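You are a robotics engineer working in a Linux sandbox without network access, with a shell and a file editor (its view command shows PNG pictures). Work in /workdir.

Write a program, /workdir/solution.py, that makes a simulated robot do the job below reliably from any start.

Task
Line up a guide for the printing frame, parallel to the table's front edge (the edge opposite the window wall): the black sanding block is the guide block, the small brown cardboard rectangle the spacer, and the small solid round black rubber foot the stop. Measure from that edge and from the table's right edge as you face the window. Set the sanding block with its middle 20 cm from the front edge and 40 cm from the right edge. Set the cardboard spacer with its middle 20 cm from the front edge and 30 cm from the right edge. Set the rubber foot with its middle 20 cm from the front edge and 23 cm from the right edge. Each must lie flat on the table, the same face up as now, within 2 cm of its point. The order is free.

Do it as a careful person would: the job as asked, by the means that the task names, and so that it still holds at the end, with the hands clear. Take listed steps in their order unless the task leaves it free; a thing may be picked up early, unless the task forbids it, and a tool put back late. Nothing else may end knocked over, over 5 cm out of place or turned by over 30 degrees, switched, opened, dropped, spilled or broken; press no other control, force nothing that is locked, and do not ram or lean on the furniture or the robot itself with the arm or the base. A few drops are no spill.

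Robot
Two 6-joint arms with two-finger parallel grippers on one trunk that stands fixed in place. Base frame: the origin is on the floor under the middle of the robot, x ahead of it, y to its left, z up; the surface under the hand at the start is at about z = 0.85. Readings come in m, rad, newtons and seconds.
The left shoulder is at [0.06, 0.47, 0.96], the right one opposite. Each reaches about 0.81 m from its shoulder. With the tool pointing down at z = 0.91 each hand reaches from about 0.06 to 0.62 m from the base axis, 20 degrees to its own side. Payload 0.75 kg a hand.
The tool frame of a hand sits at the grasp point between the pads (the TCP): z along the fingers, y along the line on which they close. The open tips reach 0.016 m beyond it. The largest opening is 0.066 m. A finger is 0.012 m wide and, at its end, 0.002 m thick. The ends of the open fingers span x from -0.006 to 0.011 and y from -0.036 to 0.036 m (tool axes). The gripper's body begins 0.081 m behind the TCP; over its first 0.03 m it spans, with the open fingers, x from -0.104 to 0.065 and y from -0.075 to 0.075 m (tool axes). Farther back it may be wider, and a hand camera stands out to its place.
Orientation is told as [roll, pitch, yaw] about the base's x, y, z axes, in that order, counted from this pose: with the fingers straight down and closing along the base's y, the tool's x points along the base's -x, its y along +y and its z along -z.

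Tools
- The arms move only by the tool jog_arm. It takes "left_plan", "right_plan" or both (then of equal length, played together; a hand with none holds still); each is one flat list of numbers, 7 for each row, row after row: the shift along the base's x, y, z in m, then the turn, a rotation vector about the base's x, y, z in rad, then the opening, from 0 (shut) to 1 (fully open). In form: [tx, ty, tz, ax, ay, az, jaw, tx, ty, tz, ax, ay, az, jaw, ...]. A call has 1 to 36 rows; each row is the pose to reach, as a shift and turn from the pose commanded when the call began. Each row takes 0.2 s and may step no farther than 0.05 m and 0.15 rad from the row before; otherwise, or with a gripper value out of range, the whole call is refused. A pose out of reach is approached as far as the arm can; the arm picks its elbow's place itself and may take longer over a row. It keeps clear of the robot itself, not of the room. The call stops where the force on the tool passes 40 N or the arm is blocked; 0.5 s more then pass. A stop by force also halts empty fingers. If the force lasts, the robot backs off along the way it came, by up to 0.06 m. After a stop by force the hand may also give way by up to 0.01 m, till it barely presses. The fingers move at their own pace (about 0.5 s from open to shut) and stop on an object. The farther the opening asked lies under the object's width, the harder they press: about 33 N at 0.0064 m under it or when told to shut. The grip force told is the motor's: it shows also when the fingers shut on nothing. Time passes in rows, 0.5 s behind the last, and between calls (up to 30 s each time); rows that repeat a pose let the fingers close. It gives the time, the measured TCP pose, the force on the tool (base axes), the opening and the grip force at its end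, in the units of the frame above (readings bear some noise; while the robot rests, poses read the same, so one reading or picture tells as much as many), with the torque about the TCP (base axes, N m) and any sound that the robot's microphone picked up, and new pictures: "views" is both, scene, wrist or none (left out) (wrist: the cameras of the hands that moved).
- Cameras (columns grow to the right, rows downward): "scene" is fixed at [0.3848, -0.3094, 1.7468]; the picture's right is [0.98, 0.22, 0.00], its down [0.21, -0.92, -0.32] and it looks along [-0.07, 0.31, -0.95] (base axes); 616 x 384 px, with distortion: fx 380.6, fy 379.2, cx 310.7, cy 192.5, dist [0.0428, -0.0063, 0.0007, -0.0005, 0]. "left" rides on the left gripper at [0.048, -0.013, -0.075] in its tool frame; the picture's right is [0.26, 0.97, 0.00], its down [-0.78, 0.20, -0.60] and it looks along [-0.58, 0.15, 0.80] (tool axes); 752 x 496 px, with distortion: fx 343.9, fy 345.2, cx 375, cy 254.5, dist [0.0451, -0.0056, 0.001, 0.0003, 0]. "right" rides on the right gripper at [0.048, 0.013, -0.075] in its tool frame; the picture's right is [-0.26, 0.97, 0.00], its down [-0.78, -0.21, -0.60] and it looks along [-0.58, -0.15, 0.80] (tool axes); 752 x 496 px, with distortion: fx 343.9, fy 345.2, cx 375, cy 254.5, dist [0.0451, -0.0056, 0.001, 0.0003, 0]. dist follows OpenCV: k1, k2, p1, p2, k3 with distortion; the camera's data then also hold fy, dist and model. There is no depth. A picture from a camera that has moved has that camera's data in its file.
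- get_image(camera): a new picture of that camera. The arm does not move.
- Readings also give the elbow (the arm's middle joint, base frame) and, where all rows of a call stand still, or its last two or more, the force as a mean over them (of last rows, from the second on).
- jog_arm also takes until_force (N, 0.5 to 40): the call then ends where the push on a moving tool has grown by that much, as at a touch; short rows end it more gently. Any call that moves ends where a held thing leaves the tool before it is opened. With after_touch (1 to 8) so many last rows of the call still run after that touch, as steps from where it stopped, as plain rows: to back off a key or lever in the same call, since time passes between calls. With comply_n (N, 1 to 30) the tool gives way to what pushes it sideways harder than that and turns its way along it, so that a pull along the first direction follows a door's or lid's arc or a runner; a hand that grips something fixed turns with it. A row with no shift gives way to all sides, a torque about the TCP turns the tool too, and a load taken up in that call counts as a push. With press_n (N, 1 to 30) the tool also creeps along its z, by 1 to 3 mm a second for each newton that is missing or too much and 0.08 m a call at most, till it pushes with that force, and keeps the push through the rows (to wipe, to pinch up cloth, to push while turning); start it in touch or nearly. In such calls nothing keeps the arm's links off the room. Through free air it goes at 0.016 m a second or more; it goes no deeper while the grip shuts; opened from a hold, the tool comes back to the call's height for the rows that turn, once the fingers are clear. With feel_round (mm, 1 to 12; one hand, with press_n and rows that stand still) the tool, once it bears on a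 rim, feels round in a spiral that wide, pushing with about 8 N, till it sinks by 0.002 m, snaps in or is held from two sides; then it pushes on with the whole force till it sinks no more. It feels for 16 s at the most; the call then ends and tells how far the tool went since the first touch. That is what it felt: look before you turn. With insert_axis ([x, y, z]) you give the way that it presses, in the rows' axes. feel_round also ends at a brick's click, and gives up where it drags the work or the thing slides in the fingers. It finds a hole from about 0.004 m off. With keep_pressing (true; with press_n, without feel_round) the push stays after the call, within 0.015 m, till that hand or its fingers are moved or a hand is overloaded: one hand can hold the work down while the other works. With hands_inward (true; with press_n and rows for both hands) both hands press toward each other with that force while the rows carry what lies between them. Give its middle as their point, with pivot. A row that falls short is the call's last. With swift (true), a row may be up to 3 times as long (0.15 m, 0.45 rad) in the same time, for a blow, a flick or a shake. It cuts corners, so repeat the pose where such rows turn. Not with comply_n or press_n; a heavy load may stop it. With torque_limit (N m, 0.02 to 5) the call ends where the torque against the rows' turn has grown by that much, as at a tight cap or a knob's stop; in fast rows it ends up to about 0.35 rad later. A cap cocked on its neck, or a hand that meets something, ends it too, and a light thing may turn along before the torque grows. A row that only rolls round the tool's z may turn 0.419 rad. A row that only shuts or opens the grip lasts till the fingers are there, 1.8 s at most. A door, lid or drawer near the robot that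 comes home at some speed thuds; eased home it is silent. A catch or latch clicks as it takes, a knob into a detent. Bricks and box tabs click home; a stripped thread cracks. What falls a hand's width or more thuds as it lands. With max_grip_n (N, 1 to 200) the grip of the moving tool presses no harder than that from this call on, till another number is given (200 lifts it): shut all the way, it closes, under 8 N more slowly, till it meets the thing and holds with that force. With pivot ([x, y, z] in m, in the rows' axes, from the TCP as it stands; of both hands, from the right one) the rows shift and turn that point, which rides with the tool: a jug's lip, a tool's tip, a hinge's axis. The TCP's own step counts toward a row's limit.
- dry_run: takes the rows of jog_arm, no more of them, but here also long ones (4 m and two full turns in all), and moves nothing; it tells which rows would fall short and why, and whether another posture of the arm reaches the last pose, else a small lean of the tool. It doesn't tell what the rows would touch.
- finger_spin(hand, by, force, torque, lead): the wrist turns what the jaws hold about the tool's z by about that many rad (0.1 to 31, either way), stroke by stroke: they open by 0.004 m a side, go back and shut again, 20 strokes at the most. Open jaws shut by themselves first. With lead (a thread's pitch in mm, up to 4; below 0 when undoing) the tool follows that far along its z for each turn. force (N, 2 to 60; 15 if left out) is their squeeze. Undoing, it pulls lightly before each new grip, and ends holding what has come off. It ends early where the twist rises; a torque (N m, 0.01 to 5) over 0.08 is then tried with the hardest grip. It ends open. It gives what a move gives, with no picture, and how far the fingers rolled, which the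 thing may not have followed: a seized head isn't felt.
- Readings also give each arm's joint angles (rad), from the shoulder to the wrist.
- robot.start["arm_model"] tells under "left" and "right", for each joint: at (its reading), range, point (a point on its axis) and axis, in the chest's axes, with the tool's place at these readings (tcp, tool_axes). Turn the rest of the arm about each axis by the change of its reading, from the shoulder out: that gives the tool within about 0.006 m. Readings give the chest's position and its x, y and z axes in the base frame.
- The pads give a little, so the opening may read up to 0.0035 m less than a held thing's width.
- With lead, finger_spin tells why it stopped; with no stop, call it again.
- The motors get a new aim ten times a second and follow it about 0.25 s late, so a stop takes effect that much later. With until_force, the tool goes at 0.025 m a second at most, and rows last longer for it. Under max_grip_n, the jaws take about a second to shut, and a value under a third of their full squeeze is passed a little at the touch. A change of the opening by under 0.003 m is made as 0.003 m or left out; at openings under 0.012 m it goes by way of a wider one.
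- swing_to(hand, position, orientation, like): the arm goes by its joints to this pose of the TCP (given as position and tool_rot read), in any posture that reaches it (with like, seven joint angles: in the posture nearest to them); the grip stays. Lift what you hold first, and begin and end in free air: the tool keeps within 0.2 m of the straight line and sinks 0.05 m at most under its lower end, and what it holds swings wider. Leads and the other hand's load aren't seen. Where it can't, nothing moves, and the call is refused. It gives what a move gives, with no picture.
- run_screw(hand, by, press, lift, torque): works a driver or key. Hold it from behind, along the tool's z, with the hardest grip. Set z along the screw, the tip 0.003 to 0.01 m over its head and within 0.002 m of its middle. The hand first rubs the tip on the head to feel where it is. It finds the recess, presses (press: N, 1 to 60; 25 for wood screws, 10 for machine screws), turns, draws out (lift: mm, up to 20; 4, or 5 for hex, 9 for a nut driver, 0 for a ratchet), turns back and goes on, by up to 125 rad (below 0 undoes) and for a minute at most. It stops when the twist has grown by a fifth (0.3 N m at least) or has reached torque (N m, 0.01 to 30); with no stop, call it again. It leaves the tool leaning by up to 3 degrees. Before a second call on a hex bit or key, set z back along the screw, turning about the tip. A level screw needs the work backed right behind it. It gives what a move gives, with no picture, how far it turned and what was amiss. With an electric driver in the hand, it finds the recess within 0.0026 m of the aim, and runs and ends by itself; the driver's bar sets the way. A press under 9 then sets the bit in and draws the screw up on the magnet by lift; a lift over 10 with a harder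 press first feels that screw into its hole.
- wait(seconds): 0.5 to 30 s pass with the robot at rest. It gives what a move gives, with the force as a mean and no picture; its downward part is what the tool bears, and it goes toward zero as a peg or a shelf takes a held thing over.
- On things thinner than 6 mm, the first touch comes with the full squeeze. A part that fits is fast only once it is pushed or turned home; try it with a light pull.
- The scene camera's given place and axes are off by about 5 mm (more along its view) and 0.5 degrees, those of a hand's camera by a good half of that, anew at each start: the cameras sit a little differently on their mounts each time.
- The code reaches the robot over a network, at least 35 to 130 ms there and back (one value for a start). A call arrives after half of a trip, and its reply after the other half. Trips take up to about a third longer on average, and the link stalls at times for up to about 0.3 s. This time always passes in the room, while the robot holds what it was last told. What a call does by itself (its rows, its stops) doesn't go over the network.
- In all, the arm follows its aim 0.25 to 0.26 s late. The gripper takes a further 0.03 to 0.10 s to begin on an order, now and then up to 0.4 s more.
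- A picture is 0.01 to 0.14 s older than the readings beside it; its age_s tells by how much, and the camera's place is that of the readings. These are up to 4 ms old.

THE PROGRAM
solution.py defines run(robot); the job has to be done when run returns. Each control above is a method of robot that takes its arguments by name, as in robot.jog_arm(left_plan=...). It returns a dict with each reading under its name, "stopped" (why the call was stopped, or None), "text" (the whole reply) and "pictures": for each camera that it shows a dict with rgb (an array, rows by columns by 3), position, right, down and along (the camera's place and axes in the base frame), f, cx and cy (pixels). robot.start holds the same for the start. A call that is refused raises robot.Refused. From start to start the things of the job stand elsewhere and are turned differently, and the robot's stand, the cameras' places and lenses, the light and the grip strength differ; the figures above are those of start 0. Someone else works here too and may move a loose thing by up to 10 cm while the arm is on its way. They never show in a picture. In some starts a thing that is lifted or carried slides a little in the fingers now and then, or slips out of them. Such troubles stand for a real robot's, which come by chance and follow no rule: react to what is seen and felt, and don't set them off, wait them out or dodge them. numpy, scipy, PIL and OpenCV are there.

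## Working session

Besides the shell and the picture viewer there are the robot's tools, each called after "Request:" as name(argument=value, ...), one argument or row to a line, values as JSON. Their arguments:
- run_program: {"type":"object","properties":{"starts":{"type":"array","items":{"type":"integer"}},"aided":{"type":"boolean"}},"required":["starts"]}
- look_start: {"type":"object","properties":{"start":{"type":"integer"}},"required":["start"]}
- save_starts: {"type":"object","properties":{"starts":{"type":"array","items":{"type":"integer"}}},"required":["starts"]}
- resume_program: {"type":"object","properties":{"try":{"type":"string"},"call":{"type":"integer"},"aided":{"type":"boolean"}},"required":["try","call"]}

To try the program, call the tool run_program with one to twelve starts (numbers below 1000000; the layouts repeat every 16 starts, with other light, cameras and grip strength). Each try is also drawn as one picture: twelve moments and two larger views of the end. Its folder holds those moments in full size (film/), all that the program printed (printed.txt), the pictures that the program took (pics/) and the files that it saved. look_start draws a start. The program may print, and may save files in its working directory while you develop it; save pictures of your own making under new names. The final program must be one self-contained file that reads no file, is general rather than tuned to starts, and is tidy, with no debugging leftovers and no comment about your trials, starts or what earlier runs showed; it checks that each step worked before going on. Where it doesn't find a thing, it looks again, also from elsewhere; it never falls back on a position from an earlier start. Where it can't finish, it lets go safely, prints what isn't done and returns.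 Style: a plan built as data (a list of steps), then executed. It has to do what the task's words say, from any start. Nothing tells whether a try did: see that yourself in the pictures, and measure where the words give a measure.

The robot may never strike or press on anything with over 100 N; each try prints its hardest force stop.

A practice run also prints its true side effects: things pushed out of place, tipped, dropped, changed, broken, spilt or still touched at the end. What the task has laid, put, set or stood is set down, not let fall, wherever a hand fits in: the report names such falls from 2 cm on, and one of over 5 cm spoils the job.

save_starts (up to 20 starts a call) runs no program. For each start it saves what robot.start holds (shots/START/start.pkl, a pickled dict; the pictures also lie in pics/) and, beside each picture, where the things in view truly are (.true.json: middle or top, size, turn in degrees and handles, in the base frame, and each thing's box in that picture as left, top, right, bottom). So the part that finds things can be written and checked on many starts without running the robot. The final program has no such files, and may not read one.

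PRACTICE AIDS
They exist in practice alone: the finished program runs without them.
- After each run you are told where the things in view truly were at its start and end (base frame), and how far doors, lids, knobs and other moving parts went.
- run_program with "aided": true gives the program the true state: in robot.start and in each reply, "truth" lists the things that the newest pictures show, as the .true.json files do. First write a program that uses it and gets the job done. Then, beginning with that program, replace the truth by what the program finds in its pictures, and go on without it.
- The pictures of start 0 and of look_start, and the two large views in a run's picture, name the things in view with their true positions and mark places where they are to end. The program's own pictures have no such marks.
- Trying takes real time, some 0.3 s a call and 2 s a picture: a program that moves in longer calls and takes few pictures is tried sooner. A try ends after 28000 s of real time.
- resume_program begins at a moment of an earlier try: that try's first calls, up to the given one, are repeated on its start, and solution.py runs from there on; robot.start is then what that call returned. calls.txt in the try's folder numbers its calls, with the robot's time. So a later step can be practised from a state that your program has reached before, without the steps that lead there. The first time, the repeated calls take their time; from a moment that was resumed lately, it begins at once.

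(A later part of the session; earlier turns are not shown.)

```bash
cd /workdir/dev && cat p1_vision.py && cat build.py p3_debug.py
```

```text
"""Lines up a sanding block, a cardboard spacer and a rubber foot along the table's front edge.

All places are measured in the frame of the fixed scene camera. The hands' own readings are off
by some millimetres and degrees, so each picture of a hand camera is matched to the mottling of
the table top as the scene camera saw it, which tells where that hand truly is.
"""
import copy
import itertools
from collections import Counter
from dataclasses import dataclass, replace

import cv2
import numpy as np
from scipy.spatial.transform import Rotation

TABLE_Z = 0.85
FROM_FRONT = 0.20
WORK_AREA = (0.10, 0.72, -0.56, 0.60)   # x from, x to, y from, y to

CELL = 0.002            # side of a cell in a top view of the table
EDGE_STRENGTH = 3.0     # an edge of the table stands out this many times from its mottling
FAINT_SLOPE = 12.0      # log brightness per metre: fainter outlines count for less
VISIBLE_SIDE = 0.003    # a thing's side shows as a dark band from this apparent width on
LEAST_FIT = 0.6         # of a thing's outline
LEAST_LIKENESS = 0.35   # of a hand camera's view and the table top

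FULL_OPENING = 0.066
FINGER_END = np.array([0.0025, 0.0, 0.016])   # in the tool frame
WRIST = np.array([0.0, 0.0, -0.2])            # in the tool frame
EASY_REACH, SAFE_REACH = 0.53, 0.578   # from the shoulder to the wrist
MOST_TWIST = 2.2        # of the hand against its arm
LEANS = np.radians([0, 8, 16, 24])
CARRY_HEIGHT = 0.011
TRAVEL_Z = 0.97
JOINT_SLACK = 0.025     # a command may run this far before the soft joints follow it
LEAST_ROOM, AMPLE_ROOM = 0.004, 0.012

TOLERANCE = 0.02
MOST_PLANS = 14

PARKING = {"left": (0.30, 0.58, 1.08), "right": (0.27, -0.60, 1.08)}
MOUNT_CHECKS = {"left": ((0.35, 0.13, 1.01), (1.0, -1.6)), "right": ((0.35, -0.13, 1.01), (-1.0, 1.6))}   # place, headings
LOOKOUTS = (("right", (0.28, -0.26, 1.05)), ("right", (0.21, -0.34, 1.08)), ("right", (0.20, -0.10, 1.06)),
            ("left", (0.20, 0.12, 1.06)), ("left", (0.21, 0.34, 1.08)))


@dataclass(frozen=True)
class Thing:
    name: str
    length: float
    width: float
    height: float
    from_right: float   # its point, measured from the table's right edge
    goal_yaw: float     # the way its length is to lie: 0 points away from the front edge
    bite: float         # how far the fingers go down past its top
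    squeeze: float      # in newtons
    is_round: bool = False
    is_black: bool = True


SPACER = Thing("cardboard spacer", 0.064, 0.038, 0.004, 0.30, 0.0, 0.004, 10, is_black=False)
FOOT = Thing("rubber foot", 0.040, 0.040, 0.012, 0.23, 0.0, 0.012, 15, is_round=True)
BLOCK = Thing("sanding block", 0.098, 0.046, 0.040, 0.40, np.pi / 2, 0.027, 15)
THINGS = (SPACER, FOOT, BLOCK)


class StepFailed(Exception):
    """A step's check showed that it did not work."""


# ---------------------------------------------------------------- geometry

def direction(angle):
    return np.stack([np.cos(angle), np.sin(angle)], -1)


def wrap(angle, period=2 * np.pi):
    return (angle + period / 2) % period - period / 2


def at_height(xy, z):
    xy = np.asarray(xy, float)
    return np.concatenate([xy, np.broadcast_to(z, xy.shape[:-1])[..., None]], -1)


def grid(x_from, x_to, y_from, y_to, cell=CELL):
    return np.stack(np.meshgrid(np.arange(x_from, x_to, cell), np.arange(y_from, y_to, cell), indexing="ij"), -1)


def turned(points, angle):
    c, s = np.cos(angle), np.sin(angle)
    x, y = points[..., 0], points[..., 1]
    return np.stack([c * x - s * y, s * x + c * y], -1)


@dataclass(frozen=True, eq=False)
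class Place:
    """Where a thing lies: its middle and the direction of its length."""
    xy: np.ndarray
    yaw: float = 0.0


def distance_to(thing, place, points):
    """How far points on the table are from the thing's footprint (negative inside it)."""
    local = turned(points - place.xy, -place.yaw)
    if thing.is_round:
        return np.linalg.norm(local, axis=-1) - thing.width / 2
    beyond = np.abs(local) - (thing.length / 2, thing.width / 2)
    return np.linalg.norm(np.maximum(beyond, 0), axis=-1) + np.minimum(beyond.max(-1), 0)


def outline(thing, per_part=6):
    """Points and outward normals of the thing's footprint, in eight parts."""
    share = (np.arange(per_part) + 0.5) / per_part
    if thing.is_round:
        normals = direction((np.arange(8)[:, None] + share) * np.pi / 4)
        return normals * (thing.width / 2 - 0.001), normals
    half = np.array([thing.length, thing.width]) / 2 - 0.001 * thing.is_black
    normals = np.repeat(direction(np.arange(4) * np.pi / 2), 2, 0)[:, None]
    along = turned(normals, np.pi / 2) * (np.tile([-1, 1], 4)[:, None] * share)[..., None]
    return normals * half + along * (half - 0.004), np.broadcast_to(normals, along.shape)


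@dataclass(frozen=True)
class Table:
    """The table's front and right edge, as offsets along its own axes, and its turn."""
    yaw: float
    front: float
    right: float

    def inside_by(self, points):
        return (turned(points, -self.yaw) - (self.front, self.right)).min(-1)

    def point(self, from_front, from_right):
        return turned(np.array([self.front + from_front, self.right + from_right]), self.yaw)

    def goal(self, thing):
        return Place(self.point(FROM_FRONT, thing.from_right), self.yaw + thing.goal_yaw)


# ---------------------------------------------------------------- pictures

def blur(image, sigma):
    return cv2.GaussianBlur(image.astype(np.float32), (0, 0), sigma)


def masked_blur(image, mask, sigma):
    return blur(image * mask, sigma) / (blur(mask, sigma) + 1e-4)


def grown(mask, cells):
    disc = cv2.getStructuringElement(cv2.MORPH_ELLIPSE, (2 * cells + 1, 2 * cells + 1))
    return cv2.dilate(mask.astype(np.uint8), disc) > 0


def sample(image, pixels):
    """The image's values at pixel positions of any shape; zero outside the image."""
    flat = pixels.reshape(-1, 2).astype(np.float32)
    rows = np.concatenate([flat, np.zeros((-len(flat) % 1024, 2), np.float32)]).reshape(-1, 1024, 2)
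    values = cv2.remap(image, rows, None, cv2.INTER_LINEAR)
    return values.reshape(-1, *image.shape[2:])[:len(flat)].reshape(*pixels.shape[:-1], *image.shape[2:])


class View:
    """The mean of some pictures from one place, in log brightness, with their camera."""

    def __init__(self, pictures):
        camera = pictures[-1]
        self.position = np.array(camera["position"], float)
        self.axes = np.column_stack([camera["right"], camera["down"], camera["along"]])
        self.focal = np.array([camera["f"], camera.get("fy", camera["f"])])
        self.centre = np.array([camera["cx"], camera["cy"]])
        self.lens = np.array(camera.get("dist", np.zeros(5)), float)
        rgb = np.mean([np.asarray(p["rgb"], np.float32) for p in pictures], 0)
        pixel_size = (self.position[2] - TABLE_Z) / self.focal[0]
        self.colour = np.log(blur(rgb, np.clip(0.0007 / pixel_size, 0.4, 2.0)) + 4)
        self.grey = self.colour.mean(-1)
        self.clear = np.pad(np.ones(np.subtract(self.grey.shape, 6), np.float32), 3)

    def moved(self, offset, tcp):
        view = copy.copy(self)
        view.position = tcp + offset.turn.apply(self.position - tcp) + offset.shift
        view.axes = offset.turn.as_matrix() @ self.axes
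        return view

    def pixels(self, points):
        local = (points - self.position) @ self.axes
        x, y = np.moveaxis(local[..., :2] / np.maximum(local[..., 2:], 1e-3), -1, 0)
        k1, k2, p1, p2, k3 = self.lens
        r2 = np.minimum(x * x + y * y, 3.0)
        radial = 1 + r2 * (k1 + r2 * (k2 + r2 * k3))
        bent = np.stack([x * radial + 2 * p1 * x * y + p2 * (r2 + 2 * x * x),
                         y * radial + 2 * p2 * x * y + p1 * (r2 + 2 * y * y)], -1)
        return np.clip(bent * self.focal + self.centre, -9999, 9999)

    def hide(self, corners):
        """Marks the part of the picture that a convex body covers."""
        local = (corners - self.position) @ self.axes
        pixels = local[:, :2] / np.maximum(local[:, 2:], 0.002) * self.focal + self.centre
        cv2.fillConvexPoly(self.clear, cv2.convexHull(pixels.astype(np.int32)), 0)

    def without(self, is_hidden):
        """This view with those parts of the table plane left out that a test picks, or seen too flat."""
        rows, columns = self.grey.shape
        pixels = np.stack(np.meshgrid(np.arange(columns), np.arange(rows)), -1).astype(np.float32)
        matrix = np.array([[self.focal[0], 0, self.centre[0]], [0, self.focal[1], self.centre[1]], [0, 0, 1]])
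        flat = cv2.undistortPoints(pixels.reshape(-1, 1, 2), matrix, self.lens).reshape(rows, columns, 2)
        rays = at_height(flat, 1.0) @ self.axes.T
        ground = self.position[:2] + rays[..., :2] * (TABLE_Z - self.position[2]) / np.minimum(rays[..., 2:], -1e-3)
        view = copy.copy(self)
        view.clear = self.clear * (self.sees_well(ground, 2.2) & ~is_hidden(ground))
        return view

    def read(self, xy, z=TABLE_Z, colour=False):
        """What is seen at these points of a level plane, and whether each is in clear view."""
        pixels = self.pixels(at_height(xy, z))
        return sample(self.colour if colour else self.grey, pixels), sample(self.clear, pixels) > 0.99

    def sees_well(self, xy, slope=1.6):
        """Whether these points are seen steeply enough to be measured."""
        return np.linalg.norm(xy - self.position[:2], axis=-1) < slope * (self.position[2] - TABLE_Z)


# ---------------------------------------------------------------- the table's edges

def line_strengths(view, points, usable):
    """For each row of a grid on the table, how clearly a straight edge runs along it."""
    colour, clear = view.read(points, colour=True)
    step = np.linalg.norm(cv2.blur(np.gradient(colour, axis=0), (15, 1)), axis=-1)
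    usable = usable & clear & view.sees_well(points)
    usable = cv2.erode(usable.astype(np.uint8), np.ones((5, 15), np.uint8)) > 0
    counts = usable.sum(1)
    if (counts * CELL >= 0.07).sum() < 10:
        return np.zeros(len(points))
    ranked = np.sort(np.where(usable, step, np.inf), 1)
    along_most = ranked[np.arange(len(points)), counts * 2 // 5]
    return np.where(counts * CELL >= 0.07, along_most / np.median(step[usable]), 0)


def first_edge(strengths):
    """The row, with its fraction, of the last clear edge: the first as seen from the table."""
    for row in range(len(strengths) - 5, 0, -1):
        before, peak, after = strengths[row - 1:row + 2]
        if peak > max(EDGE_STRENGTH, before, after, 2 * strengths[row + 4]) and strengths[row - 1:row + 5].all():
            return row + 0.5 * (before - after) / (before - 2 * peak + after - 1e-9)
    return None


def find_front_edge(view):
    """The turn of the table and the offset of its front edge, or None."""
    points = grid(0.08, 0.44, -0.24, 0.40)

    def strengths(yaw):
        return line_strengths(view, turned(points, yaw), np.True_)

    yaw = 0.0
    for turns in (np.arange(-12, 12.1, 0.75), np.arange(-0.6, 0.61, 0.15)):
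        yaw = max(yaw + np.radians(turns), key=lambda a: (strengths(a) ** 2).sum())
    row = first_edge(strengths(yaw))
    return None if row is None else (float(yaw), points[0, 0, 0] + row * CELL)


def find_right_edge(view, table, places):
    """The offset of the table's right edge, square to the front edge, or None."""
    points = grid(table.front + 0.01, table.front + 0.32, -0.65, -0.05).transpose(1, 0, 2)
    sightings = []
    for skew in np.radians(np.arange(-1.5, 1.6, 0.5)):
        pivot = np.array([table.front + FROM_FRONT, 0])
        sheared = points + (points - pivot)[..., :1] * (0, skew)
        on_table = turned(sheared, table.yaw)
        strengths = line_strengths(view, on_table, ~covered(view, on_table, places, 0.012))
        row = first_edge(strengths)
        if row is not None:
            sightings.append((strengths[round(row)], points[0, 0, 1] + row * CELL))
    return max(sightings)[1] if sightings else None


def covered(view, points, places, margin):
    """Which points of the table top lie near a thing or are hidden behind one."""
    hidden = np.zeros(points.shape[:-1], bool)
    for thing, place in places.items():
        for height in (0, thing.height / 2, thing.height):
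            share = height / (view.position[2] - TABLE_Z)
            hidden |= distance_to(thing, place, points + share * (view.position[:2] - points)) < margin
    return hidden


# ---------------------------------------------------------------- the things

def part_scores(across, energy, sign):
    """Rates parts of an outline by how much of the brightness slope there runs square to them.

    sign tells whether it should get brighter outward (1), darker (-1) or either (0).
    """
    share = np.sqrt(0.02 + across ** 2 / (energy + FAINT_SLOPE ** 2))
    return np.where(across * sign < 0, 0.4 * share, share)


def rim_sign(thing, steepness):
    """How the brightness changes outward over the top's rim, by how far its side faces the camera."""
    if not thing.is_black:
        return -1
    return np.where(steepness * thing.height > VISIBLE_SIDE, -1, 0)


def rough_places(view, thing, points, allowed, count=8):
    """Places on a grid where the outline of the thing's top face fits best."""
    grey, clear = view.read(points, TABLE_Z + thing.height)
    clear = ~grown(~clear, 1)
    pad = int(thing.length / CELL)
    rows, columns = grey.shape
    slope_x, slope_y = (np.pad(slope * clear, pad) for slope in np.gradient(blur(grey, 0.7), CELL))
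    energy = slope_x ** 2 + slope_y ** 2
    to_camera = ((view.position[:2] - points) / (view.position[2] - TABLE_Z)).astype(np.float32)

    def score_of(rim, normals):
        windows = [np.s_[i:i + rows, j:j + columns] for i, j in np.rint(rim / CELL).astype(int) + pad]
        across = sum(slope_x[w] * x + slope_y[w] * y for w, (x, y) in zip(windows, normals.astype(np.float32)))
        sign = rim_sign(thing, to_camera @ normals.mean(0).astype(np.float32))
        scores = part_scores(across / len(rim), sum(energy[w] for w in windows) / len(rim), sign).astype(np.float32)
        return scores + cv2.dilate(scores, np.ones((3, 3), np.uint8))

    rim, normals = outline(thing)
    best, best_yaw = np.zeros(grey.shape), np.zeros(grey.shape)
    for yaw in [0.0] if thing.is_round else np.radians(np.arange(-90, 90, 6)):
        score = sum(map(score_of, turned(rim, yaw), turned(normals, yaw)))
        best_yaw[score > best] = yaw
        best = np.maximum(best, score)
    best[~(allowed & clear)] = 0
    found = []
    while len(found) < count and best.any():
        cell = np.unravel_index(best.argmax(), best.shape)
        found.append(Place(points[cell], best_yaw[cell]))
        best[np.linalg.norm(points - points[cell], axis=-1) < 0.012] = 0
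    return found


def tint_step(view, thing, rim, normals):
    """How clearly it is redder inside an outline than outside: rubber is, its shadow is not."""
    rings = np.stack([rim + normals * step for step in (-0.006, -0.004, -0.002, 0.002, 0.004, 0.006)])
    colour, clear = view.read(rings, TABLE_Z + thing.height, colour=True)
    redness = (colour[..., 0] - colour[..., 1]).mean(-1)
    return (np.tanh((redness[:3] - redness[3:]).mean(0) / 0.04) * clear.all((0, -1))).mean(-1)


def outline_fit(view, thing, xy, yaw, probe=0.0018):
    """How well the thing's outline fits the picture at each of several places, from 0 to 1."""
    rim, normals = outline(thing, 10)
    rim = xy[:, None, None] + turned(rim, yaw[:, None, None])
    normals = turned(normals, yaw[:, None, None])
    probes = rim + probe * np.stack([turned(normals, quarter * np.pi / 2) for quarter in range(4)])
    steepness = ((view.position[:2] - rim) * normals).sum(-1).mean(-1) / (view.position[2] - TABLE_Z)

    def scores(z, sign):
        grey, clear = view.read(probes, z)
        across, along = (grey[:2] - grey[2:]) / (2 * probe)
        square = part_scores(across.mean(-1), (across ** 2 + along ** 2).mean(-1), sign)
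        sharp = 1 + 0.1 * np.tanh(np.abs(across.mean(-1)) / 200)
        return np.where(clear.all((0, -1)), square * sharp, 0.35)

    top = scores(TABLE_Z + thing.height, rim_sign(thing, steepness))
    bottom = scores(TABLE_Z, 1 if thing.is_black else -1)
    fit = (top + 0.4 * np.clip(steepness * thing.height / VISIBLE_SIDE, 0, 1) * (bottom - top)).mean(-1)
    return 0.6 * fit + 0.5 * tint_step(view, thing, rim, normals) if thing.is_round else fit


def refined(view, thing, place):
    """The best fitting place near a rough one, and its fit."""
    for step in (0.003, 0.0015, 0.0005):
        turns = [0.0] if thing.is_round else np.arange(-2, 3) * step * 20
        tries = np.array(list(itertools.product(*[np.arange(-2, 3) * step] * 2, turns))) + (*place.xy, place.yaw)
        fits = outline_fit(view, thing, tries[:, :2], tries[:, 2])
        place = Place(tries[fits.argmax(), :2], float(tries[fits.argmax(), 2]))
    return fits.max(), place


def face_of(view, thing, place):
    """The colour of the thing's top face over that of the table around it, and its unevenness."""
    points = place.xy + grid(-0.1, 0.1, -0.1, 0.1, 0.003)
    distance = distance_to(thing, place, points)
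    colour, clear = view.read(points, TABLE_Z + thing.height, colour=True)
    face, around = colour[clear & (distance < -0.005)], colour[clear & (distance > 0.008) & (distance < 0.04)]
    if len(face) < 0.6 * (distance < -0.005).sum() or len(around) < 20:
        return np.zeros(3), np.inf
    return np.median(face, 0) - np.median(around, 0), face.mean(-1).std()


def looks_like(view, thing, place):
    colour, unevenness = face_of(view, thing, place)
    if thing.is_black:
        return colour.mean() < 0.25 and unevenness < 0.25
    return colour.mean() > 0.3 and colour[0] - colour[2] > 0.08 and unevenness < 0.25


def candidates(view, thing, table, others, near=None):
    """The places that the thing may have in this view, the best fitting first."""
    taller = {other: place for other, place in others.items() if other.height > thing.height}
    view = view.without(lambda ground: (table.inside_by(ground) < 0.004) | covered(view, ground, taller, 0.002))
    points = grid(*WORK_AREA) if near is None else near + grid(-0.21, 0.21, -0.21, 0.21)
    grey, clear = view.read(points, TABLE_Z + thing.height)
    if not clear.any():
        return []
    brightness = masked_blur(grey, clear, 4) - np.median(grey[clear])
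    allowed = (table.inside_by(points) > 0.005) & (brightness < 0.5 if thing.is_black else brightness > 0.15)
    for other, place in others.items():
        allowed &= distance_to(other, place, points) > thing.width / 2 - 0.008
    if near is not None:
        allowed &= np.linalg.norm(points - near, axis=-1) < 0.15
    fits = [refined(view, thing, place) for place in rough_places(view, thing, points, allowed)]
    return sorted([(fit, place) for fit, place in fits if looks_like(view, thing, place)], key=lambda pair: -pair[0])


# ---------------------------------------------------------------- where a hand truly is

def mottling(grey, mask, fine=1.0, coarse=6.0):
    """The table top's pattern, freed from glare and shade and brought to even contrast."""
    x, y = np.meshgrid(*[np.linspace(-1, 1, n, dtype=np.float32) for n in grey.shape], indexing="ij")
    terms = np.stack([np.ones_like(x), x, y, x * x, x * y, y * y], -1)
    inside = terms[mask].astype(float)
    grey = grey - terms @ np.linalg.lstsq(inside.T @ inside, inside.T @ grey[mask], rcond=None)[0]
    pattern = (masked_blur(grey, mask, fine) - masked_blur(grey, mask, coarse)) * mask
    contrast = np.sqrt(np.maximum(masked_blur(pattern ** 2, mask, 3 * coarse), 0))
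    return np.clip(pattern / (contrast + 0.003), -2.5, 2.5).astype(np.float32)


@dataclass(frozen=True, eq=False)
class Offset:
    """How a hand's true pose differs from its reading: a turn about the TCP and a shift."""
    turn: Rotation = Rotation.identity()
    shift: np.ndarray = (0.0, 0.0, 0.0)

    def toward(self, other, share):
        turn = Rotation.from_rotvec(share * (other.turn * self.turn.inv()).as_rotvec()) * self.turn
        return Offset(turn, self.shift + share * np.subtract(other.shift, self.shift))


class TableTop:
    """The bare table top as the scene camera saw it, and where other things lie on it."""

    def __init__(self, view, table, places):
        self.points = grid(*WORK_AREA)
        colour, seen = view.read(self.points, colour=True)
        self.grey = colour.mean(-1)
        seen &= (table.inside_by(self.points) > 0.012) & ~covered(view, self.points, places, 0.012)
        bright = seen & (self.grey > np.median(self.grey[seen]) + 0.5)
        sharp = np.hypot(*np.gradient(self.grey)) > 0.15
        clutter = np.zeros(seen.shape, np.uint8)
        rims = cv2.findContours(grown(bright & sharp, 3).astype(np.uint8), cv2.RETR_EXTERNAL, cv2.CHAIN_APPROX_SIMPLE)[0]
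        for rim in rims:
            if cv2.contourArea(rim) > 150:
                cv2.fillConvexPoly(clutter, cv2.convexHull(rim), 1)
        self.to_clutter = CELL * cv2.distanceTransform(1 - clutter, cv2.DIST_L2, 5)
        self.bare = seen & (self.to_clutter > 0.024)

    def distance_to_clutter(self, points):
        cells = np.rint((points - self.points[0, 0]) / CELL).astype(int)
        return self.to_clutter[tuple(np.clip(cells, 0, np.subtract(self.grey.shape, 1)).T)]

    def match(self, view, tcp, guess, places, is_close):
        """The likeness of a hand camera's view to the table top, and the offset that gives it.

        A guess that is close is only polished and is trusted in part; else all offsets are tried.
        """
        near = view.sees_well(self.points, 1.8)
        if (near & self.bare).sum() < 2000:
            return 0.0, guess
        rows, columns = np.nonzero(near)
        window = np.s_[rows.min():rows.max() + 1, columns.min():columns.max() + 1]
        points, grey = self.points[window], self.grey[window]
        bare = (self.bare & near)[window] & ~covered(view.moved(guess, tcp), points, places, 0.012)
        starts = [guess]
        if not is_close:
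            starts += self._guesses(view, tcp, points[::2, ::2], blur(grey, 0.8)[::2, ::2], bare[::2, ::2], guess)
        spread = np.repeat((0.02, 0.004) if is_close else (0.1, 0.03), 3)
        matches = [self._polish(view, tcp, points, grey, bare, start, guess, spread) for start in starts]
        return max(matches, key=lambda match: match[0])

    @staticmethod
    def _guesses(view, tcp, points, grey, bare, guess, reach=10):
        known = np.pad(mottling(grey, bare, 0.7, 3.0), reach)
        guesses = []
        for angles in itertools.product(*[np.arange(-2, 3) * 0.05] * 2, np.arange(-2, 3) * 0.065):
            turn = Rotation.from_rotvec(angles)
            seen, clear = view.moved(Offset(turn, guess.shift), tcp).read(points)
            mask = clear & bare
            likeness = cv2.matchTemplate(known, mottling(seen, mask, 0.7, 3.0), cv2.TM_CCORR) / (mask.sum() + 200)
            cell = np.array(np.unravel_index(likeness.argmax(), likeness.shape))
            guesses.append((likeness.max(), Offset(turn, guess.shift + at_height((cell - reach) * 2 * CELL, 0))))
        return [offset for _, offset in sorted(guesses, key=lambda pair: -pair[0])[:3]]

    @staticmethod
    def _polish(view, tcp, points, grey, bare, offset, guess, spread):
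        for _ in range(25):
            moved = view.moved(offset, tcp)
            seen, clear = moved.read(points)
            mask = clear & bare
            ours, known = mottling(seen, mask), mottling(grey, mask)
            mask = ~grown(~mask, 1)
            if mask.sum() < 1500:
                return 0.0, guess
            slope = np.stack(np.gradient((ours + known) / 2, CELL), -1)[mask]
            spots = at_height(points[mask], TABLE_Z)
            rays = spots - moved.position
            by_shift = np.column_stack([slope, -(slope * rays[:, :2]).sum(1) / rays[:, 2]])
            jacobian = np.hstack([np.cross(spots - tcp - offset.shift, by_shift), by_shift])
            weighted = jacobian.T / (40 * (0.3 + blur((ours - known) ** 2, 4)[mask]))
            strayed = np.r_[(offset.turn * guess.turn.inv()).as_rotvec(), np.subtract(offset.shift, guess.shift)]
            step = 1.5 * np.linalg.solve(weighted @ jacobian + np.diag(spread ** -2),
                                         weighted @ (ours - known)[mask] - strayed / spread ** 2)
            offset = Offset(Rotation.from_rotvec(step[:3]) * offset.turn, offset.shift + step[3:])
            if np.abs(step[:3]).max() < 3e-4:
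                break
        if offset.turn.magnitude() > 0.25 or np.linalg.norm(offset.shift) > 0.06:
            return 0.0, guess
        return float(np.corrcoef(ours[mask], known[mask])[0, 1]), offset
import sys
parts=['p1_vision.py','p2_motion.py']+([] if 'final' in sys.argv else ['p3_debug.py'])
open('/workdir/solution.py','w').write(''.join(open('/workdir/dev/'+p).read() for p in parts))


# ---- development wrapper (not part of the final file)
import pickle, time
_LOG = []; _TR = open('trace.txt', 'w'); _S = {}
def _t(*a):
    with np.printoptions(precision=1, suppress=True, linewidth=220): print(*a, file=_TR, flush=True)
def _mm(v): return np.asarray(v, float) * 1000
class _Spy:
    def __init__(self, robot): self.r = robot; self.start = robot.start; self.Refused = robot.Refused; self.n = 0
    def jog_arm(self, **k):
        r = self.r.jog_arm(**k); self.n += 1
        h = 'left' if 'left_plan' in k else 'right'; last = np.array(k[h + '_plan'][-7:])
        _t('   %3d t%6.1f %s cmd' % (self.n, r['time_s'], h[0]), _mm(last[:3]), np.degrees(last[3:6]), '-> p', _mm(r[h + '_position']), np.degrees(r[h + '_tool_rot']),
           'F', np.array(r[h + '_ft_force']), 'gap %.1f gf %.1f' % (r[h + '_finger_gap'] * 1000, r[h + '_grasp_force']), r['stopped'] or '', [v for q, v in r.items() if 'sound' in q or 'heard' in q] or '')
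        self._keep(r); return r
    def get_image(self, **k):
        r = self.r.get_image(**k); self.n += 1; self._keep(r); return r
    def _keep(self, r):
        if r.get('pictures'):
            tr = {t['name']: t for t in r.get('truth') or [] if t['name'] in [x.name for x in THINGS]}
            if tr and 'scene' not in r['pictures'] or tr and _S.get('tr') != str(tr):
                _t('      truth', *[(n[:6], _mm(t['centre']), t['yaw'], t['tilt']) for n, t in tr.items()]); _S['tr'] = str(tr)
def _wrap(owner, name, after):
    f = getattr(owner, name) if not isinstance(owner, dict) else owner[name]
    def g(*a, **k):
        t0 = time.process_time(); r = f(*a, **k); after(r, time.process_time() - t0, *a, **k); return r
    g.__name__ = name
    owner.__setitem__(name, g) if isinstance(owner, dict) else setattr(owner, name, g)
_wrap(TableTop, 'match', lambda r, dt, s, v, tcp, g, p, c: _t('   MATCH close' if c else '   MATCH far', '%.2f' % r[0], np.degrees(r[1].turn.as_rotvec()), _mm(r[1].shift), 'at', _mm(tcp), '%.1fs' % dt))
_wrap(Workplace, 'measure_mount', lambda r, dt, w, h: _t('   MOUNT', h.side, None if h.mount_error is None else _mm(h.mount_error)))
_wrap(globals(), 'candidates', lambda r, dt, v, th, *a: _t('   CAND', th.name, 'scene' if v.position[2] > 1.4 else 'wrist', [('%.2f' % f, _mm(p.xy), round(float(np.degrees(p.yaw)), 1)) for f, p in r[:3]], '%.1fs' % dt))
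_wrap(globals(), 'find_right_edge', lambda r, dt, *a: _t('   RIGHT', r))
_wrap(globals(), 'find_front_edge', lambda r, dt, *a: _t('   FRONT', r))
_wrap(Hand, 'lower_to', lambda r, dt, h, pose, *a, **k: _t('   LOWERED left %.1f raw %.1f' % (r * 1000, (h.reading.position[2] - pose.position[2]) * 1000), 'xy', _mm(h.way_to(pose)[0][:2]), 'rot', np.degrees(h.way_to(pose)[1])))
_wrap(globals(), 'make_plan', lambda r, dt, *a: _t('PLAN %.1fs' % dt, *['\n  %s %s head %.0f lean %.0f %s -> %s cost %.1f c%d' % (s.move.thing.name, s.move.grasp.hand.side, np.degrees(s.move.grasp.heading), np.degrees(s.move.grasp.lean), _mm(s.move.source.xy).round(), _mm(s.move.target.xy).round(), s.move.cost, len(s.move.corners)) for s in r[::6]]))
def _sv(r, dt, w):
    _S['w'] = w; _t('SURVEY', *[(t.name[:6], _mm(p.xy - w.table.goal(t).xy), round(float(np.degrees(turn_between(t, w.table.goal(t), p))), 1)) for t, p in w.places.items()])
_wrap(Workplace, 'survey', _sv)
def _step(name):
    f = globals()[name]
    def g(w, m):
        _t('STEP', name, m.thing.name)
        try: f(w, m)
        except Exception as e: _t('FAILED', e); raise
    globals()[name] = g
for _n in ('view_target', 'aim', 'grip', 'carry', 'set_down', 'check'): _step(_n)
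_run = run
def run(robot):
    _run(_Spy(robot))
    w = _S.get('w')
    if w: pickle.dump(dict(table=(w.table.yaw, w.table.front, w.table.right), places={t.name: (p.xy, p.yaw) for t, p in w.places.items()}), open('end.pkl', 'wb'))
```

```bash
cd /workdir/dev && cat t8.py && cat t5.py && cat summ.py && ls /workdir /workdir/dev && nproc
```

```text
import sys; sys.path.insert(0,'/workdir/dev')
from t5 import *
rng=np.random.default_rng(int(sys.argv[1])); W={s:world(s) for s in range(32,48)}; P0={s:dict(W[s].places) for s in W}
bad=0;n=0;stops=0;tm=0
while n<int(sys.argv[2]):
    s=rng.integers(32,48); w=W[s]; w.places=dict(P0[s])
    plan=make_plan(w,THINGS); k=rng.integers(0,4)
    for st in plan[::6][:k]: w.places[st.move.thing]=st.move.target
    th=plan[::6][k].move.thing if k<3 and rng.random()<0.7 else THINGS[rng.integers(3)]
    p=Place(w.places[th].xy+rng.uniform(0.03,0.1)*direction(rng.uniform(0,7)),w.places[th].yaw+rng.normal()*0.15)
    pts=p.xy+turned(outline(th)[0].reshape(-1,2),p.yaw)
    if w.table.inside_by(pts).min()<0 or min(distance_to(o,q,pts).min() for o,q in w.places.items() if o is not th)<0.002: continue
    w.places[th]=p; n+=1; t=time.time(); todo=things_astray(w,0.007); P1=dict(w.places); text=''
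    for r in range(3):
        plan=make_plan(w,things_astray(w,0.007)); text+=' || '+show(plan)
        for st in plan[::6]: w.places[st.move.thing]=st.move.target
        if not things_astray(w,0.007) or not plan: break
    dt=time.time()-t; tm=max(tm,dt); stops+=text.count('|')-2*(r+1)+r+1>len(todo)
    if things_astray(w,0.007) or r or dt>15:
        bad+=bool(things_astray(w,0.007)); print('FAIL' if things_astray(w,0.007) else 'slow',s%16,k,th.name,[(t.name[:4],(q.xy*1000).round().tolist(),round(np.degrees(q.yaw))) for t,q in P1.items()],'%.0fs'%dt,text,flush=True)
print('n',n,'bad',bad,'with stop',stops,'max time %.0f'%tm)
# planner on the saved layouts
import sys,time,os; os.chdir('/tmp'); sys.path.insert(0,'/workdir/dev'); sys.path.insert(0,'/workdir')
from common import *
exec(open('/workdir/dev/p1_vision.py').read()+open('/workdir/dev/p2_motion.py').read())
class Rb: pass
class Top:
    def distance_to_clutter(s,p): return np.ones(len(p))
def world(s):
    d,T=load(s); r=Rb(); r.start=d; w=Workplace(r); c=T['work table']['centre']; w.table=Table(0,c[0]-0.665,c[1]-0.764); w.top=Top()
    w.places={t:Place(np.array(T[t.name]['centre'][:2]),-t.goal_yaw) for t in THINGS}; return w
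def show(plan): return ' | '.join('%s %s h%.0f l%.0f c%d %.1f'%(s.move.thing.name.split()[1],s.move.grasp.hand.side[0],np.degrees(s.move.grasp.heading),np.degrees(s.move.grasp.lean),len(s.move.corners),s.move.cost) for s in plan[::6])
if __name__=='__main__':
  for s in range(32,48):
    w=world(s); t=time.time(); p=make_plan(w,THINGS); print(s%16,'%.1fs'%(time.time()-t),show(p))
import sys,glob,re,json,pickle,numpy as np
np.set_printoptions(precision=0,suppress=True,linewidth=200)
E=[]
for d in sorted(glob.glob('/workdir/runs/%s_start*'%sys.argv[1]),key=lambda d:int(d.split('start')[1])):
    T=open(d+'/trace.txt').read().replace('array','').split('\n'); s=int(d.split('start')[1])
    front=0.25 if s%16 in(0,11) else 0.2; right={0:-.36,5:-.36,1:-.26,10:-.26,11:-.26,12:-.26,13:-.26}.get(s%16,-.31)
    tr=[l for l in T if 'truth' in l]; err=''
    sv=[l for l in T if l.startswith('SURVEY')][-1]
    seen={n:np.array(v.split(','),float) for n,v in re.findall(r"'(\w+)', \(\[([^\]]*)\]",sv)}
    if tr:
        P={n:np.array(v.split(','),float) for n,v in re.findall(r"'(\w+)', \(\[([^\]]*)\]",tr[-1])}
        e={n:P[n][:2]-1000*np.array([front+.2,right+y]) for n,y in(('cardbo',.3),('rubber',.23),('sandin',.4)) if n in P}
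        err='true '+' '.join(str(v) for v in e.values()); 
        if len(e)==3 and len(seen)==3: E.append([[*e[n],*seen[n]] for n in e])
    print('%4d'%s,'like %.2f'%min(float(l.split()[2]) for l in T if 'MATCH' in l),'moves',sum('STEP grip' in l for l in T),err,'seen',*seen.values(),'left',np.array([float(l.split()[2]) for l in T if 'LOWERED' in l]),*[l.split()[1][0]+l[l.index('[') if '[' in l else -5:] for l in T if 'MOUNT' in l],
       'Fmax %.0f'%max(float(re.search(r'F \[([^\]]*)\]',l)[1].split()[2]) for l in T if ' F [' in l))
    for l in T:
        if l.startswith('FAILED'): print('       ',l[:150])
if E:
    E=np.array(E); np.set_printoptions(precision=1); print('mean',E.mean(0),'sd',E.std(0),sep='\n')
/workdir:
dev
pics
runs
shots
solution.py
start0

/workdir/dev:
a.png
build.py
common.py
mk_views.py
p1_old.py
p1_vision.py
p2_motion.py
p3_debug.py
reg0.py
sc0.png
sc1.png
sc2.png
sc3.png
show.py
summ.py
t1.py
t2.py
t3.py
t3f.py
t4.py
t5.py
t6.py
t7.py
t8.py
top.png
view0.pkl
view1.pkl
view10.pkl
view11.pkl
view12.pkl
view13.pkl
view14.pkl
view15.pkl
view2.pkl
view21.pkl
view23.pkl
view25.pkl
view26.pkl
view29.pkl
view3.pkl
view31.pkl
view4.pkl
view5.pkl
view6.pkl
view7.pkl
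view8.pkl
view9.pkl
wr.png
2
```

```bash
cd /workdir/runs && ls | tail -30 && ls 010_start*/ | head -20 && grep -H "FAILED" */trace.txt | cut -c1-200
```

```text
004_start23
004_start25
004_start26
004_start29
004_start31
008_start2
009_start0
009_start1
009_start10
009_start11
009_start12
009_start13
009_start14
009_start15
009_start3
009_start5
009_start7
009_start8
010_start1
010_start10
010_start108
010_start112
010_start36
010_start4
010_start5
010_start53
010_start6
010_start70
010_start84
010_start9
010_start1/:
calls.txt
end.pkl
film
film.png
pics
printed.txt
solution.py
trace.txt

010_start10/:
calls.txt
end.pkl
film
film.png
pics
printed.txt
solution.py
trace.txt

009_start1/trace.txt:FAILED the fingers met something over the rubber foot
009_start1/trace.txt:FAILED the fingers met something over the rubber foot
009_start1/trace.txt:FAILED the fingers met something over the rubber foot
009_start1/trace.txt:FAILED the fingers met something over the rubber foot
009_start1/trace.txt:FAILED the fingers met something over the rubber foot
009_start1/trace.txt:FAILED the fingers met something over the rubber foot
009_start1/trace.txt:FAILED the fingers met something over the rubber foot
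009_start1/trace.txt:FAILED the fingers met something over the rubber foot
009_start1/trace.txt:FAILED the fingers met something over the rubber foot
009_start1/trace.txt:FAILED the fingers met something over the rubber foot
009_start1/trace.txt:FAILED the fingers met something over the rubber foot
009_start1/trace.txt:FAILED the fingers met something over the rubber foot
009_start1/trace.txt:FAILED the right hand was stopped: stopped in row 2 (right hand): the force on the tool passed its limit at 46 N (the readings are from after the stop); the commanded pose is now 
009_start1/trace.txt:FAILED the fingers met something over the rubber foot
009_start11/trace.txt:FAILED the right hand was stopped: stopped in row 2 (right hand): the held thing left the tool; the commanded pose is now the measured one
009_start13/trace.txt:FAILED the fingers missed the cardboard spacer
009_start14/trace.txt:FAILED the fingers missed the rubber foot
010_start10/trace.txt:FAILED the fingers missed the cardboard spacer
010_start112/trace.txt:FAILED the fingers missed the sanding block
010_start5/trace.txt:FAILED the fingers missed the cardboard spacer
010_start70/trace.txt:FAILED the fingers missed the rubber foot
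010_start84/trace.txt:FAILED the fingers missed the cardboard spacer
```

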